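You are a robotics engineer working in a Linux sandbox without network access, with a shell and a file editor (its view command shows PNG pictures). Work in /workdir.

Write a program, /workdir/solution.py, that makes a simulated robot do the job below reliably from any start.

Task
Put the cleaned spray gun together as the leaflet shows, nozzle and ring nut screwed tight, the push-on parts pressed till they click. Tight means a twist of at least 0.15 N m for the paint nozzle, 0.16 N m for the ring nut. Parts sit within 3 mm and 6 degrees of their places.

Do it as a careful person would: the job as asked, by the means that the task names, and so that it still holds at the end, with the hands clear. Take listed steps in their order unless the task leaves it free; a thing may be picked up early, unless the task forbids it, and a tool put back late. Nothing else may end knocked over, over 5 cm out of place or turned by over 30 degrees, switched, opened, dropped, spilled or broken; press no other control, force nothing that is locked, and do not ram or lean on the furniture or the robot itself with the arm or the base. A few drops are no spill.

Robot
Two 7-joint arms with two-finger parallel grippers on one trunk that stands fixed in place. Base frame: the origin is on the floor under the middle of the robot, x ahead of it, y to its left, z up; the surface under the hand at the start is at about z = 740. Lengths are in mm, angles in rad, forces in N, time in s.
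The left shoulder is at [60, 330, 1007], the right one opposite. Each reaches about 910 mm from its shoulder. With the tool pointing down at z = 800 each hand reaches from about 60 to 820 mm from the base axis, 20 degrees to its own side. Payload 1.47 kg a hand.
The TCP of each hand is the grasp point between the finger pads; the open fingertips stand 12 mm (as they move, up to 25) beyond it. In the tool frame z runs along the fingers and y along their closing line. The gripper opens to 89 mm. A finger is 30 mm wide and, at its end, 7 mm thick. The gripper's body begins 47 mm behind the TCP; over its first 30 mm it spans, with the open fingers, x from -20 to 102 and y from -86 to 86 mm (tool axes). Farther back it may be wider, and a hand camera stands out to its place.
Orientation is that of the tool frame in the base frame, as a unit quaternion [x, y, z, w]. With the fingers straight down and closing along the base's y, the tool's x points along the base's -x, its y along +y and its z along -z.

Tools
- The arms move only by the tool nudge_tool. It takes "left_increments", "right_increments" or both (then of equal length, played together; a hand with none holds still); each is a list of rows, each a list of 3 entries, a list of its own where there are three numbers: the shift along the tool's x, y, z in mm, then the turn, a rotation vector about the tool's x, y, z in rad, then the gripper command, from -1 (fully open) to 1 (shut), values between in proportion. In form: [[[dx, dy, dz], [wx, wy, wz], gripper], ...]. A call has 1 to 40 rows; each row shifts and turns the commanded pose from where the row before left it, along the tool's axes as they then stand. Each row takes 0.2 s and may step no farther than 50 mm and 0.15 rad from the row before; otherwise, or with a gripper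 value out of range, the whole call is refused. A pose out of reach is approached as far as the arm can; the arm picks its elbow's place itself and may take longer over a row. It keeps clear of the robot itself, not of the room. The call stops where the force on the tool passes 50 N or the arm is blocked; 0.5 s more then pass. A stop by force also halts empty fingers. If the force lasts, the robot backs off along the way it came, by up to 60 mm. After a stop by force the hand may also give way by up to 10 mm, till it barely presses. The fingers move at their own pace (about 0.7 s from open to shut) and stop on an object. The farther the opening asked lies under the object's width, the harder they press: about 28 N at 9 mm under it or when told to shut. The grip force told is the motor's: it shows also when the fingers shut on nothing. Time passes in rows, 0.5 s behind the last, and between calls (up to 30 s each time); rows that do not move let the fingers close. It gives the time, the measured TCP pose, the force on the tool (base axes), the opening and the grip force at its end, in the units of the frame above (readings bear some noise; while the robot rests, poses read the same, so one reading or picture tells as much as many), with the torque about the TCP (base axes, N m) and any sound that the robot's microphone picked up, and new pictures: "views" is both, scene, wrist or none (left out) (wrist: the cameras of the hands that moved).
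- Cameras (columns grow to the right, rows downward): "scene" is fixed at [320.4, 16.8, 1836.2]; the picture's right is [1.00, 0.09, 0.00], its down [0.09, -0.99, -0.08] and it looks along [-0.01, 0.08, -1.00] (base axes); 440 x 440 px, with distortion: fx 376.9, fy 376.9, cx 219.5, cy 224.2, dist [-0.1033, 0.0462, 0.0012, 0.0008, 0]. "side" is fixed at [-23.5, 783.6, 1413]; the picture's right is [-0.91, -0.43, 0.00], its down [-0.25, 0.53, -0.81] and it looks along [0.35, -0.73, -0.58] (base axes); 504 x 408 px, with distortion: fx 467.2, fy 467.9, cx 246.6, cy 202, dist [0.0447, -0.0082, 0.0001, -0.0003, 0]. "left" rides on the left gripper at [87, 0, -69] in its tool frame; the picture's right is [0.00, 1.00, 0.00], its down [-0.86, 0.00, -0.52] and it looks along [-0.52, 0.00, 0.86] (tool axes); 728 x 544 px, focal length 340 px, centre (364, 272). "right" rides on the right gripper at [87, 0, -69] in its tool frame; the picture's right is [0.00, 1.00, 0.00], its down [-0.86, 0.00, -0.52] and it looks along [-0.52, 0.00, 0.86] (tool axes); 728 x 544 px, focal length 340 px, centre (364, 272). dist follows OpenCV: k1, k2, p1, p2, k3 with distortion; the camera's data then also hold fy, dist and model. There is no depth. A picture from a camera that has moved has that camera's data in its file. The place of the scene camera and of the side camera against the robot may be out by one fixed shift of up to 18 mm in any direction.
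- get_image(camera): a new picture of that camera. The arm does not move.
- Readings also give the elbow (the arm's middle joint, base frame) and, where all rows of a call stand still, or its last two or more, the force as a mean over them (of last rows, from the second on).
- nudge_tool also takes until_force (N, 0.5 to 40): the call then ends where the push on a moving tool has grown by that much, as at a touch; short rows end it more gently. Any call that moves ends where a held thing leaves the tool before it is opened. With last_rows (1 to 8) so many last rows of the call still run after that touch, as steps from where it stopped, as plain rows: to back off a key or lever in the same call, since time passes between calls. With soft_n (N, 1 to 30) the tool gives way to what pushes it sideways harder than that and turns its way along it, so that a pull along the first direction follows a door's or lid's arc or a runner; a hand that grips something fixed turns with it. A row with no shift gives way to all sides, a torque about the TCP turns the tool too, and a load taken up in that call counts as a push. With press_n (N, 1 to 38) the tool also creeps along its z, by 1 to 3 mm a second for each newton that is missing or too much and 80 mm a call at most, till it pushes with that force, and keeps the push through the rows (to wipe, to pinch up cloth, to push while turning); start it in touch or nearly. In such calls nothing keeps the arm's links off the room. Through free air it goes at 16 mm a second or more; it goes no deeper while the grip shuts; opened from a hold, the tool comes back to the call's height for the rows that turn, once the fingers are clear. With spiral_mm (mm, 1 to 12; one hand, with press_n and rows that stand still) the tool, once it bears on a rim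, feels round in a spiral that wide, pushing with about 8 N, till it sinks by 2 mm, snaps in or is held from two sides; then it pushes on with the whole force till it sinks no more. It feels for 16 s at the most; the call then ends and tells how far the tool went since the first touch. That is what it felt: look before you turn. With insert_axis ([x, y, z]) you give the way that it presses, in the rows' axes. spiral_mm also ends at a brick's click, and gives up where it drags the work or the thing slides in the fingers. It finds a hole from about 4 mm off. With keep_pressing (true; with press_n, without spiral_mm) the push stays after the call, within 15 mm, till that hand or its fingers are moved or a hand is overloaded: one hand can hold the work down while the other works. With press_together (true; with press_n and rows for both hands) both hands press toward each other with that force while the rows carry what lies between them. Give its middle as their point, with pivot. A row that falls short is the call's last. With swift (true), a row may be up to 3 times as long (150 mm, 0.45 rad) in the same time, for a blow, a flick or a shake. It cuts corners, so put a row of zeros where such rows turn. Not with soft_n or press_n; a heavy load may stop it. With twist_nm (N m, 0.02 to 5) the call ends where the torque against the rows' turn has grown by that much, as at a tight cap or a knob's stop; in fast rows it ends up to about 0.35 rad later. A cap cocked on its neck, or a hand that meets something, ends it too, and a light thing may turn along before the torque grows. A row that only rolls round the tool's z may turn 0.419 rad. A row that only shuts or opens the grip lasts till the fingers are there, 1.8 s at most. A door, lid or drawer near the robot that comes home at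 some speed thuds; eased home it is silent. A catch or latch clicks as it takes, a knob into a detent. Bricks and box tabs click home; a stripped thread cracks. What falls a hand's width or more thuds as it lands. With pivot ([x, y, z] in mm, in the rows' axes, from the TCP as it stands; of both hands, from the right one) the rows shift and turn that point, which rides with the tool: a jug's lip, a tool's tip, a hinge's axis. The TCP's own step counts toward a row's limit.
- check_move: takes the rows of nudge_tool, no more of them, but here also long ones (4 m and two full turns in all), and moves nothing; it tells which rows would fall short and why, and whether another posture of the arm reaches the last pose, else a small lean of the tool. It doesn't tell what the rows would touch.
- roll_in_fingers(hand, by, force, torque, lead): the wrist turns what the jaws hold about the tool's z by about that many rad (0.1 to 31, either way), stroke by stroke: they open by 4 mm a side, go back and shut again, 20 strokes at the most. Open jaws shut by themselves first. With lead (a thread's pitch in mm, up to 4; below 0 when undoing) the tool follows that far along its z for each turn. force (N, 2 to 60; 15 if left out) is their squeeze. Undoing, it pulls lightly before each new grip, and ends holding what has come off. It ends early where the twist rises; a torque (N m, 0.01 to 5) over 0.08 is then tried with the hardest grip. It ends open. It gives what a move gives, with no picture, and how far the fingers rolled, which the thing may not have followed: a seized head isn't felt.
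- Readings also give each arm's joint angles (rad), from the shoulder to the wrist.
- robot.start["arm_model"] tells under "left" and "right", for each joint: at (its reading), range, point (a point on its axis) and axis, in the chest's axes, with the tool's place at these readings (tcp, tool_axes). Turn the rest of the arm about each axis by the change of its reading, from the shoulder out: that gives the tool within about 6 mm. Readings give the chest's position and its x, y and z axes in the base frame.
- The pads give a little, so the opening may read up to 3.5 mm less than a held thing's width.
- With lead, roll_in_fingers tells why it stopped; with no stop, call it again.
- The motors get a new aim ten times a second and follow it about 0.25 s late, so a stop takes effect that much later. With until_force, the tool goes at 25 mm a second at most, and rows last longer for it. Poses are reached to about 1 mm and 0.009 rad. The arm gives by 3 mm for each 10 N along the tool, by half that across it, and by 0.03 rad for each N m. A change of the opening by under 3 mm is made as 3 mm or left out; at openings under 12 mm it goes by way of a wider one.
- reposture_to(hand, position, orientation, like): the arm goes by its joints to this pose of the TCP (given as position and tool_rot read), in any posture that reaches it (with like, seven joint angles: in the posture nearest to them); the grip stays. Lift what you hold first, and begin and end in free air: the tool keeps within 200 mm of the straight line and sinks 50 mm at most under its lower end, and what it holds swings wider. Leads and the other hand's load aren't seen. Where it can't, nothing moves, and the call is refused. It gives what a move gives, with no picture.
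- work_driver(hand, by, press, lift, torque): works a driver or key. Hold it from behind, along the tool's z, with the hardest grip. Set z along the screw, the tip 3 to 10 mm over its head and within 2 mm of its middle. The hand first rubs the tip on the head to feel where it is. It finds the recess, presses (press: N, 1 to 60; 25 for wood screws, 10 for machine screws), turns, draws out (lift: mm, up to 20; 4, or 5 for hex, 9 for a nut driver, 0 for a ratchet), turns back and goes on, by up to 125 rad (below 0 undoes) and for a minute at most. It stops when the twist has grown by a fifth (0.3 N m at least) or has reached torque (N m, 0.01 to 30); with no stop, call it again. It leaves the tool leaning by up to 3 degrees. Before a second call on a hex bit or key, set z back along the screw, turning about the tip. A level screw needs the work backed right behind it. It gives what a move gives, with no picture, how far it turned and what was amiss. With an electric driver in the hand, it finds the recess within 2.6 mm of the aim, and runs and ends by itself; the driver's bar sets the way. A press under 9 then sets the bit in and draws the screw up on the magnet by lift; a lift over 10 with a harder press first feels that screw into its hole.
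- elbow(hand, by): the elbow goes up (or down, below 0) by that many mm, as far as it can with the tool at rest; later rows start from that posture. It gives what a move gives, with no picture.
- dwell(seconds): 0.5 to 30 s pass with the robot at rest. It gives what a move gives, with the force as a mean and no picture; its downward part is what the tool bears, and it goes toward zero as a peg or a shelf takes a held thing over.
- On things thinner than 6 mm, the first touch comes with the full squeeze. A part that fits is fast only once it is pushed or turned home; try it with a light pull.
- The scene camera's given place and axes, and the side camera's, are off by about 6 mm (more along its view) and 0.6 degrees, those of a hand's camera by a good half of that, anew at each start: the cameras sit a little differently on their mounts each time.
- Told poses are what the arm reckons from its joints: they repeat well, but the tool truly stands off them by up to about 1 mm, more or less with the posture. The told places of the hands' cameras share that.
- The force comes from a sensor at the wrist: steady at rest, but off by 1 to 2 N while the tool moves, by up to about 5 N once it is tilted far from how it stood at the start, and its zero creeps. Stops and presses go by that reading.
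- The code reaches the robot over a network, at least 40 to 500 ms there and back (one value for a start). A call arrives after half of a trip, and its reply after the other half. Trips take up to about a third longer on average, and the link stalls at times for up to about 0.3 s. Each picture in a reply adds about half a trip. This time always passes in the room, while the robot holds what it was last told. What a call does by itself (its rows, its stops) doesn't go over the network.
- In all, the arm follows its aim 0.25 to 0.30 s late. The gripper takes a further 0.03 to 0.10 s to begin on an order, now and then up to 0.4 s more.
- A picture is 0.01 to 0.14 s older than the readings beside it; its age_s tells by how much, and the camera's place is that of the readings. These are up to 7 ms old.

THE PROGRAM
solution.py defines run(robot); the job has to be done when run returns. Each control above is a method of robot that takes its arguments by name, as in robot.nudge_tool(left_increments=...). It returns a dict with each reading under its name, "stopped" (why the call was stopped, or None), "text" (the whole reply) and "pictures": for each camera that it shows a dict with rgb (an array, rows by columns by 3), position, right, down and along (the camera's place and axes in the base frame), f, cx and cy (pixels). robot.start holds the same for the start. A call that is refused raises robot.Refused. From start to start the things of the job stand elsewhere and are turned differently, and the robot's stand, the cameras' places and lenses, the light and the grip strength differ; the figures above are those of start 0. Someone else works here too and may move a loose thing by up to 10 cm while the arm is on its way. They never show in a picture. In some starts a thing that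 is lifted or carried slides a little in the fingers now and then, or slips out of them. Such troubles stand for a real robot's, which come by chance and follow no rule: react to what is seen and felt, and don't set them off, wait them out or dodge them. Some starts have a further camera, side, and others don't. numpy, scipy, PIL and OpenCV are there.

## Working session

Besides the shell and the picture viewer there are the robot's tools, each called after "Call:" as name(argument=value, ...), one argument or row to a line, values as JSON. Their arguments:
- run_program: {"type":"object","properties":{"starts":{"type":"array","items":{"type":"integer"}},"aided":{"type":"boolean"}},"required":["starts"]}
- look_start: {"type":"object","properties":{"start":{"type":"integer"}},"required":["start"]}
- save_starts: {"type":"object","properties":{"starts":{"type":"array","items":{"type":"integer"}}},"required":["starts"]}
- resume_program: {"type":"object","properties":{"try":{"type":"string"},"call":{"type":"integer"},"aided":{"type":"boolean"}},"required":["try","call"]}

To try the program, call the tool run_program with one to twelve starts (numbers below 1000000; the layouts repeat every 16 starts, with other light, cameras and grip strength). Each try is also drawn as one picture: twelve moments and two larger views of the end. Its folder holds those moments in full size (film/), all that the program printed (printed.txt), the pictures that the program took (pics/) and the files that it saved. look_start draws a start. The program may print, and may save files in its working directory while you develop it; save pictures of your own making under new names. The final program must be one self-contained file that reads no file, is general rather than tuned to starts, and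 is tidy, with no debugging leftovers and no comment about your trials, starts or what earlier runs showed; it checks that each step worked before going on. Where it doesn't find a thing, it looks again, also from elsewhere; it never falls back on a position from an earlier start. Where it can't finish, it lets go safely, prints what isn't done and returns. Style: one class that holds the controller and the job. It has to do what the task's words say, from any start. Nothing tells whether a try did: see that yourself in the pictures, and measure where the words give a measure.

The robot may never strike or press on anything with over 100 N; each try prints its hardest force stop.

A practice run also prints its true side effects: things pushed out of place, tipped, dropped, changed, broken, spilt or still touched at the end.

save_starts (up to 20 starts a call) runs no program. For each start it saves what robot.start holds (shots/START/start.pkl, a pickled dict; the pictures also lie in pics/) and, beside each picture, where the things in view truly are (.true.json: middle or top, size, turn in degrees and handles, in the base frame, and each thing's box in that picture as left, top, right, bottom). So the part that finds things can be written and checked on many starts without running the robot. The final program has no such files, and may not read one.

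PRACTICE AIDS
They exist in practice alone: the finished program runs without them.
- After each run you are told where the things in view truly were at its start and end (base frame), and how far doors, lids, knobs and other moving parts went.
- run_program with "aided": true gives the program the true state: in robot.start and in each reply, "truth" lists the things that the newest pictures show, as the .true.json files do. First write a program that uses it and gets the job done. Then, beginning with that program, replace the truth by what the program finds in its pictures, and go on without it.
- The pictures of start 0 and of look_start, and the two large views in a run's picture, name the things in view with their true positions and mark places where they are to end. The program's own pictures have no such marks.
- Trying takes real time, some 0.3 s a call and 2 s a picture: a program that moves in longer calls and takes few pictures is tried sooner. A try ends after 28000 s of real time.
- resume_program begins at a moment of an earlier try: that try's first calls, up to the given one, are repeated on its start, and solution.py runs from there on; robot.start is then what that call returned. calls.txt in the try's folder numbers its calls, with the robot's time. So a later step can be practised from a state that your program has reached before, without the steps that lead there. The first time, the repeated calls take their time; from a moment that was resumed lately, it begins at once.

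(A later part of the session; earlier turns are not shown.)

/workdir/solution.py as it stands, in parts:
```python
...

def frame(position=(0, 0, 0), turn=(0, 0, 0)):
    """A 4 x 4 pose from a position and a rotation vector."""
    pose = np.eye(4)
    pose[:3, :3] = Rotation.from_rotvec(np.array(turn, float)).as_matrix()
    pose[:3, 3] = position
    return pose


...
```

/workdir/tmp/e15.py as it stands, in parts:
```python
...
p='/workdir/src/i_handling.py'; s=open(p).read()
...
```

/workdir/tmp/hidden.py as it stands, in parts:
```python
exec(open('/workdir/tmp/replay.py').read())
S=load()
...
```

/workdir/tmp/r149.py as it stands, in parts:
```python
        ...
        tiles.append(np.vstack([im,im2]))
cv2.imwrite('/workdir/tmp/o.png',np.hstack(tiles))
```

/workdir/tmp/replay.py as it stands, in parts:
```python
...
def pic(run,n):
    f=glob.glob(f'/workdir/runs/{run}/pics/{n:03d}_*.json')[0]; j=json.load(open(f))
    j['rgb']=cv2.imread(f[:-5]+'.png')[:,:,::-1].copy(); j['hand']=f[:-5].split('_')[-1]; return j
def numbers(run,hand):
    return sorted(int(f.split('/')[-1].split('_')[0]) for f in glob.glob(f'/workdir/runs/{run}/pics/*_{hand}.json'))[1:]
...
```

View /workdir/tmp/h_175.png

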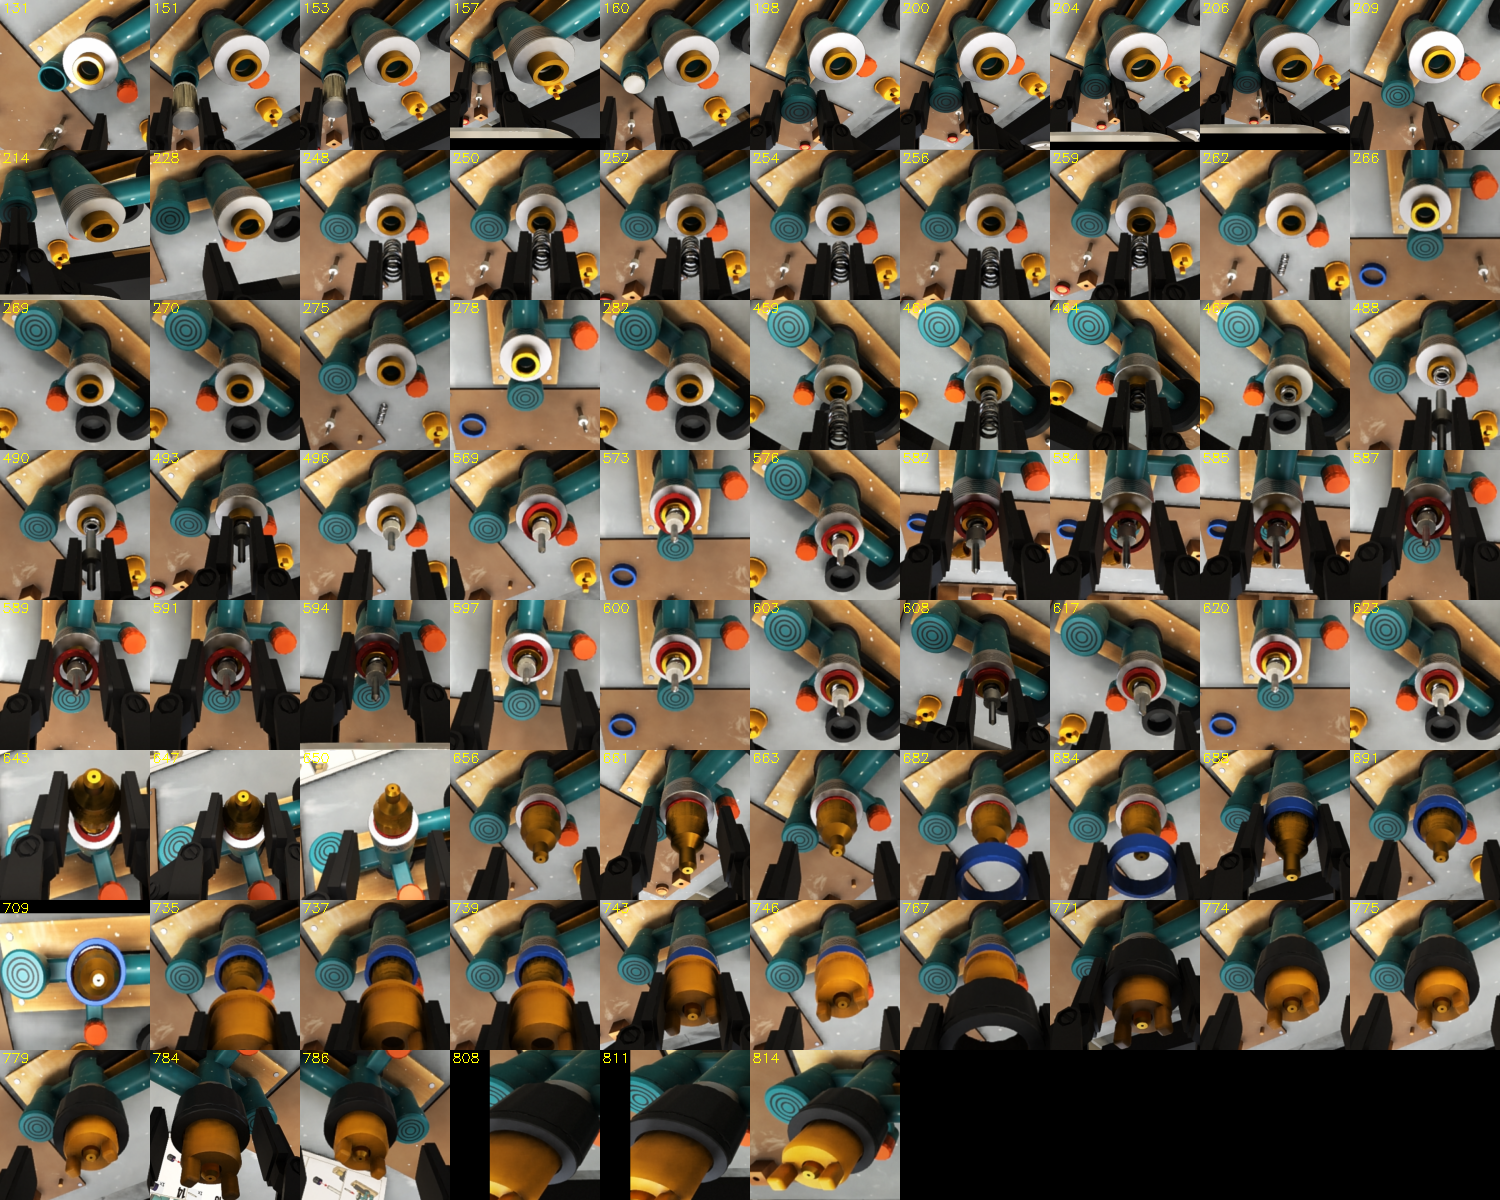

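View /workdir/tmp/h_172.png

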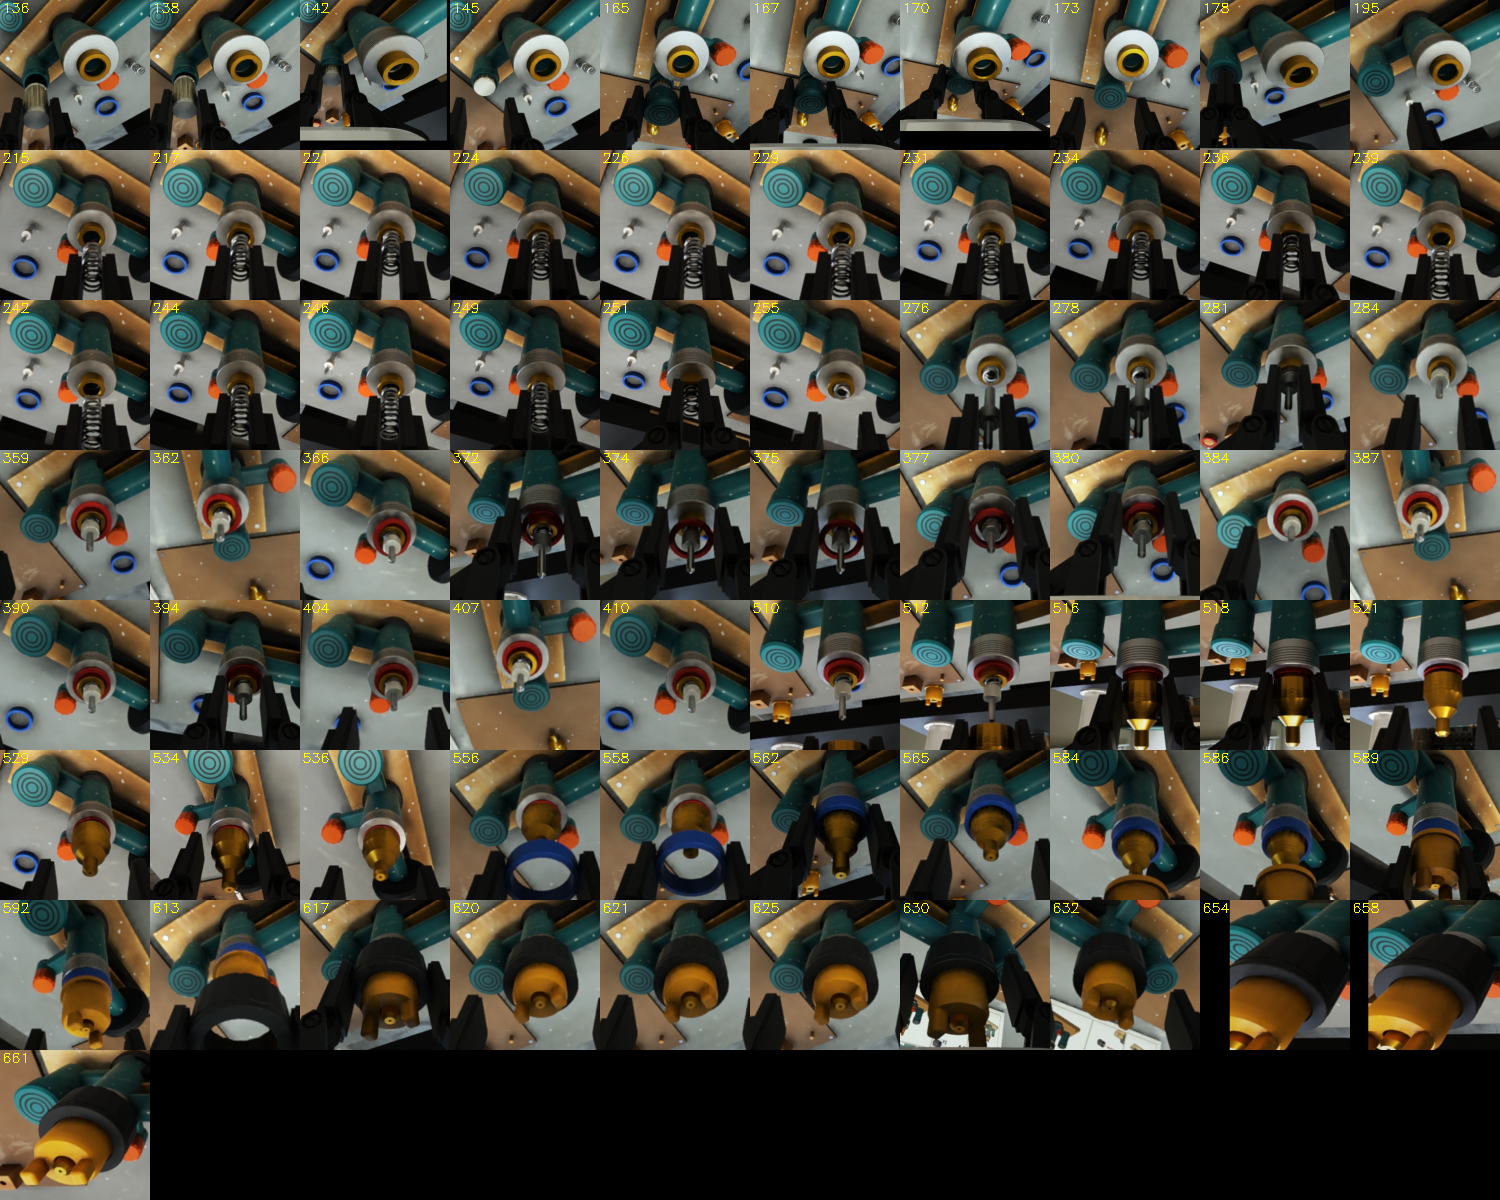

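View /workdir/tmp/h_181.png

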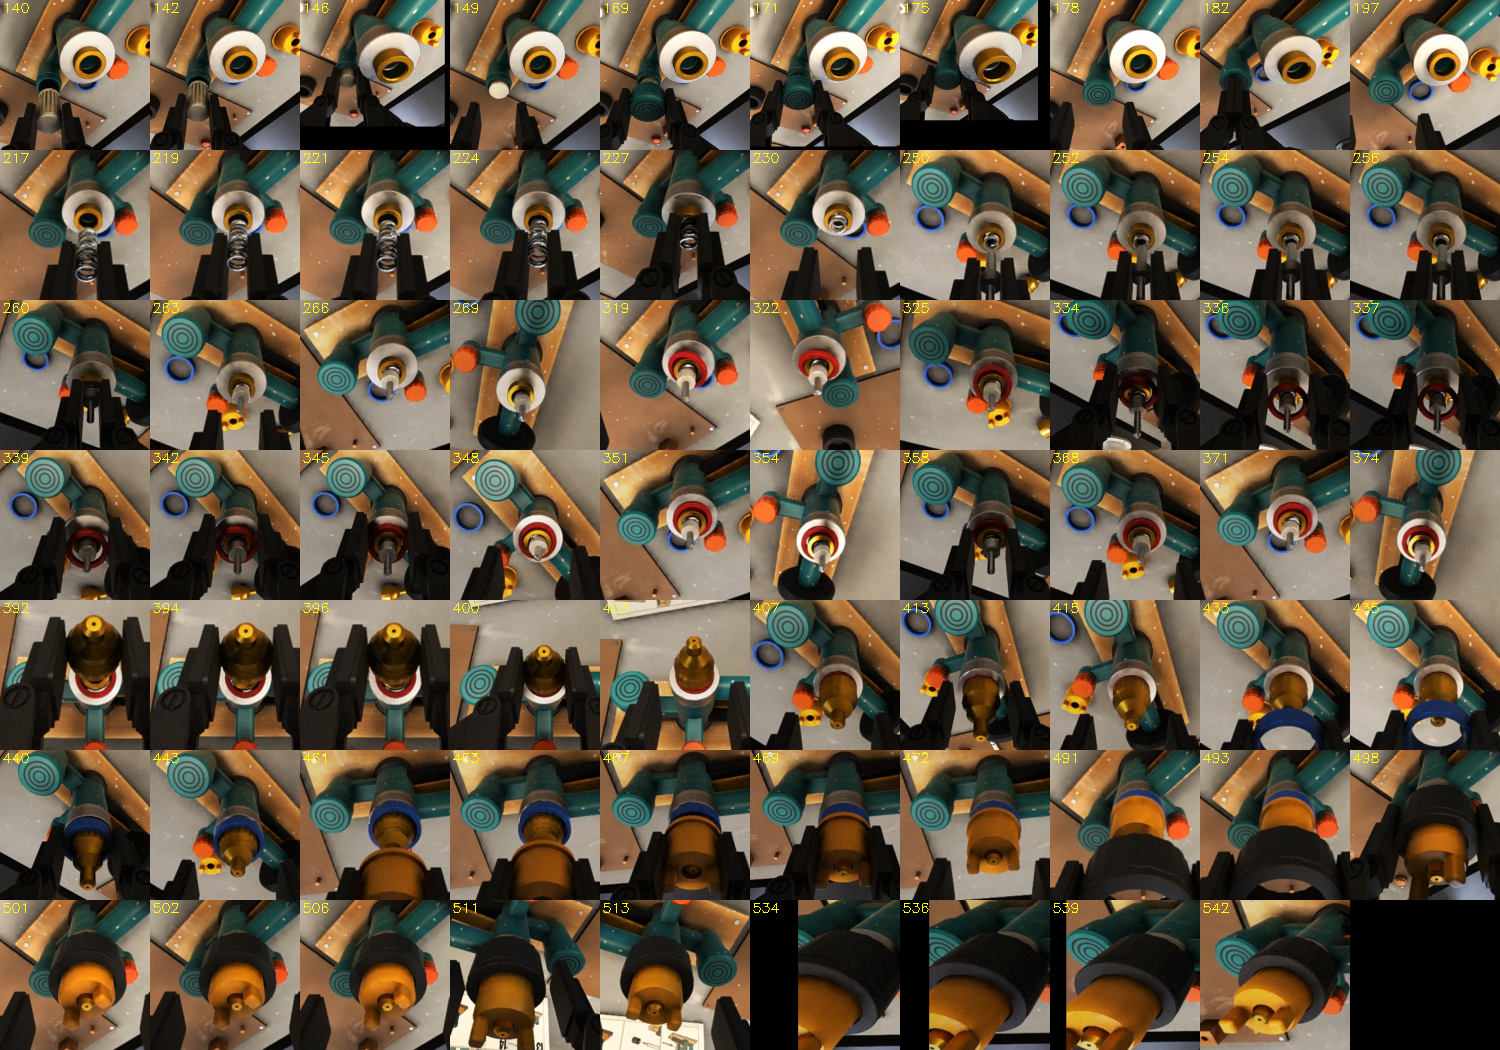

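View /workdir/runs/100_start175/film.png

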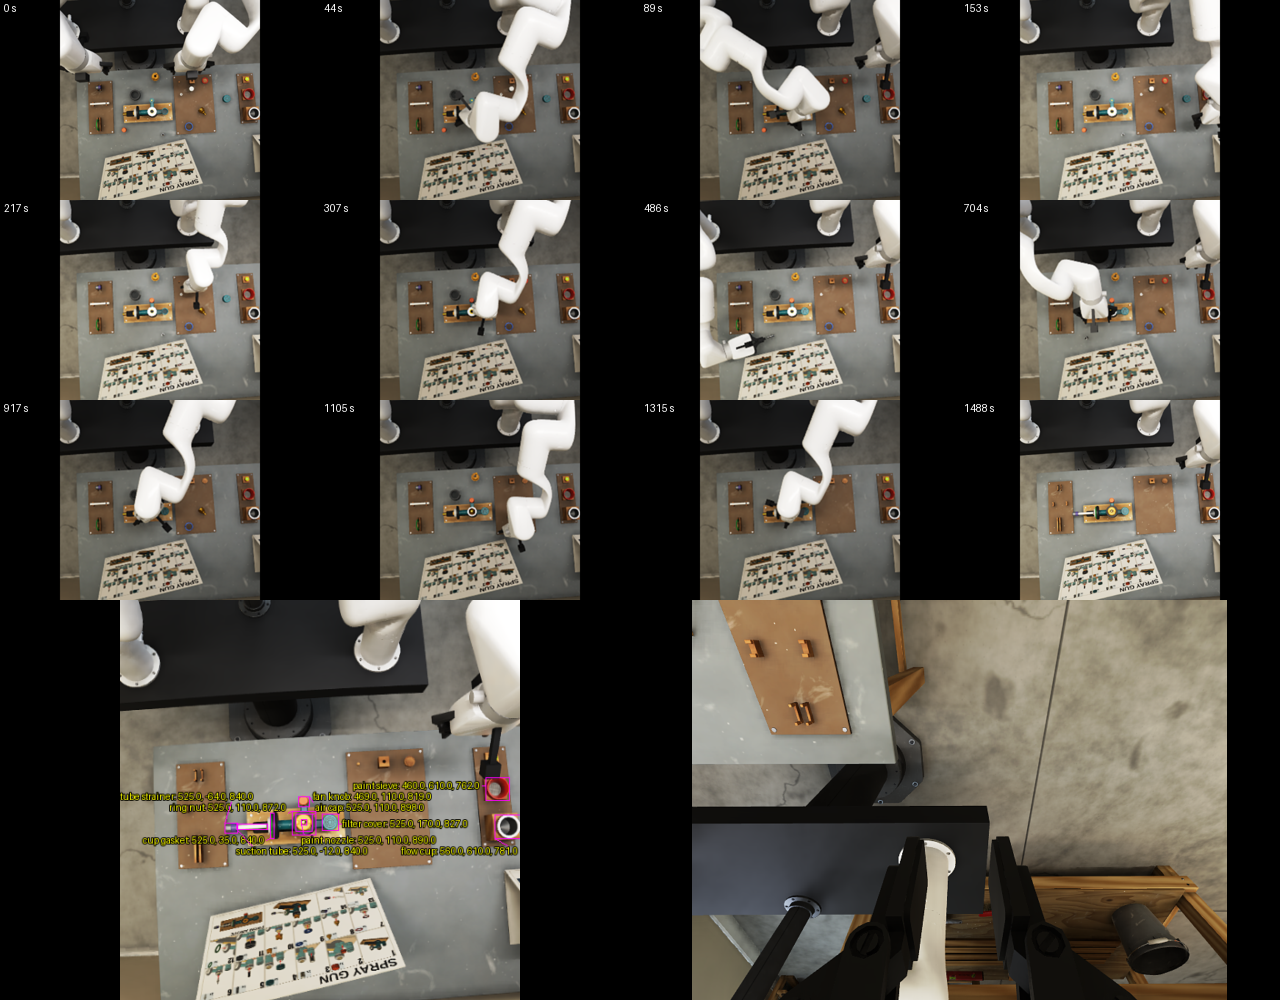

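```bash
cd /workdir && cat > tmp/drops.py <<'E'
# pictures in which the hand looks with its fingers still narrow just before a search with open fingers
exec(open('/workdir/tmp/replay.py').read())
tiles=[]
for run in sys.argv[1:]:
    ns=sorted(numbers(run,'left')+numbers(run,'right'))
    P=[pic(run,n) for n in ns]
    for i in range(45,len(P)-3):
        high=[abs(p['position'][2]-1060)<4 for p in P[i:i+3]]
        if not high[0] and high[1] and high[2] and P[i]['position'][2]>925:
            t=cv2.resize(P[i]['rgb'][:,:,::-1],(300,224),interpolation=cv2.INTER_AREA)
            cv2.putText(t,f'{run[-3:]} #{ns[i]}',(2,14),0,0.55,(0,255,255),2); tiles.append(t)
while len(tiles)%5: tiles.append(np.zeros((224,300,3),np.uint8))
cv2.imwrite('/workdir/tmp/o.png',np.vstack([np.hstack(tiles[i:i+5]) for i in range(0,len(tiles),5)])); print(len(tiles))
E
python3 tmp/drops.py 100_start170 100_start172 100_start175 100_start180; grep -n "print(" solution.py; grep -n -i -E "truth|pickle|open\(|debug|trial|start [0-9]|earlier run" solution.py; grep -n "^import\|^from\|^class\|^def run" solution.py; cmp solution.py runs/100_start181/solution.py && echo "same as the file that ran"; cat runs/100_start*/printed.txt | sort | uniq -c | sort -rn
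```

```text
10
2263:                print(f"Setback with the {name}: {error}.")
2290:            print("The spray gun is put together.")
2292:            print(f"Stopped ({error}). Not done: {', '.join(name for name in PARTS if name not in self.done)}.")
8:import heapq
9:from contextlib import suppress
10:from functools import lru_cache
11:from itertools import combinations, islice, product
12:from typing import NamedTuple
14:import cv2
15:import numpy as np
16:from scipy.ndimage import gaussian_filter, maximum_filter
17:from scipy.optimize import least_squares
18:from scipy.spatial.transform import Rotation
339:class Part(NamedTuple):
918:class Hold(NamedTuple):
926:class Setback(Exception):
930:class Assembler:
2296:def run(robot):
same as the file that ran
     12 The spray gun is put together.
      3 Setback with the valve spring: it doesn't go on.
      3 Setback with the nozzle seal: it isn't in the fingers.
      2 Setback with the nozzle seal: the hand was stopped on its way.
      2 Setback with the nozzle seal: it doesn't sit in its place.
      2 Setback with the filter cover: something has been moved.
      1 Setback with the valve spring: the hand was stopped on its way.
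      1 Setback with the valve spring: it isn't in the fingers.
      1 Setback with the valve spring: it doesn't sit in its place.
      1 Setback with the valve spring: it doesn't lie as planned.
      1 Setback with the ring nut: the fingers met something.
      1 Setback with the ring nut: something has been moved.
      1 Setback with the paint nozzle: the hand was stopped on its way.
      1 Setback with the paint nozzle: it isn't in the fingers.
      1 Setback with the filter cover: the hand was stopped on its way.
      1 Setback with the fan knob: the hand was stopped on its way.
      1 Setback with the air filter: something has been moved.
      1 Setback with the air cap: the hand was stopped on its way.
```

View /workdir/tmp/o.png

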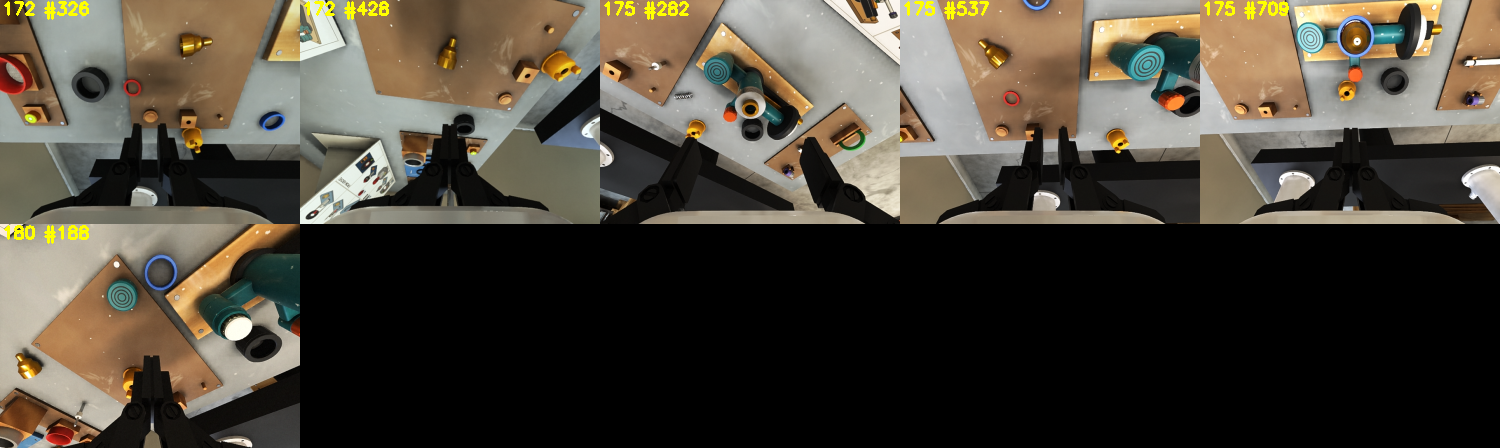

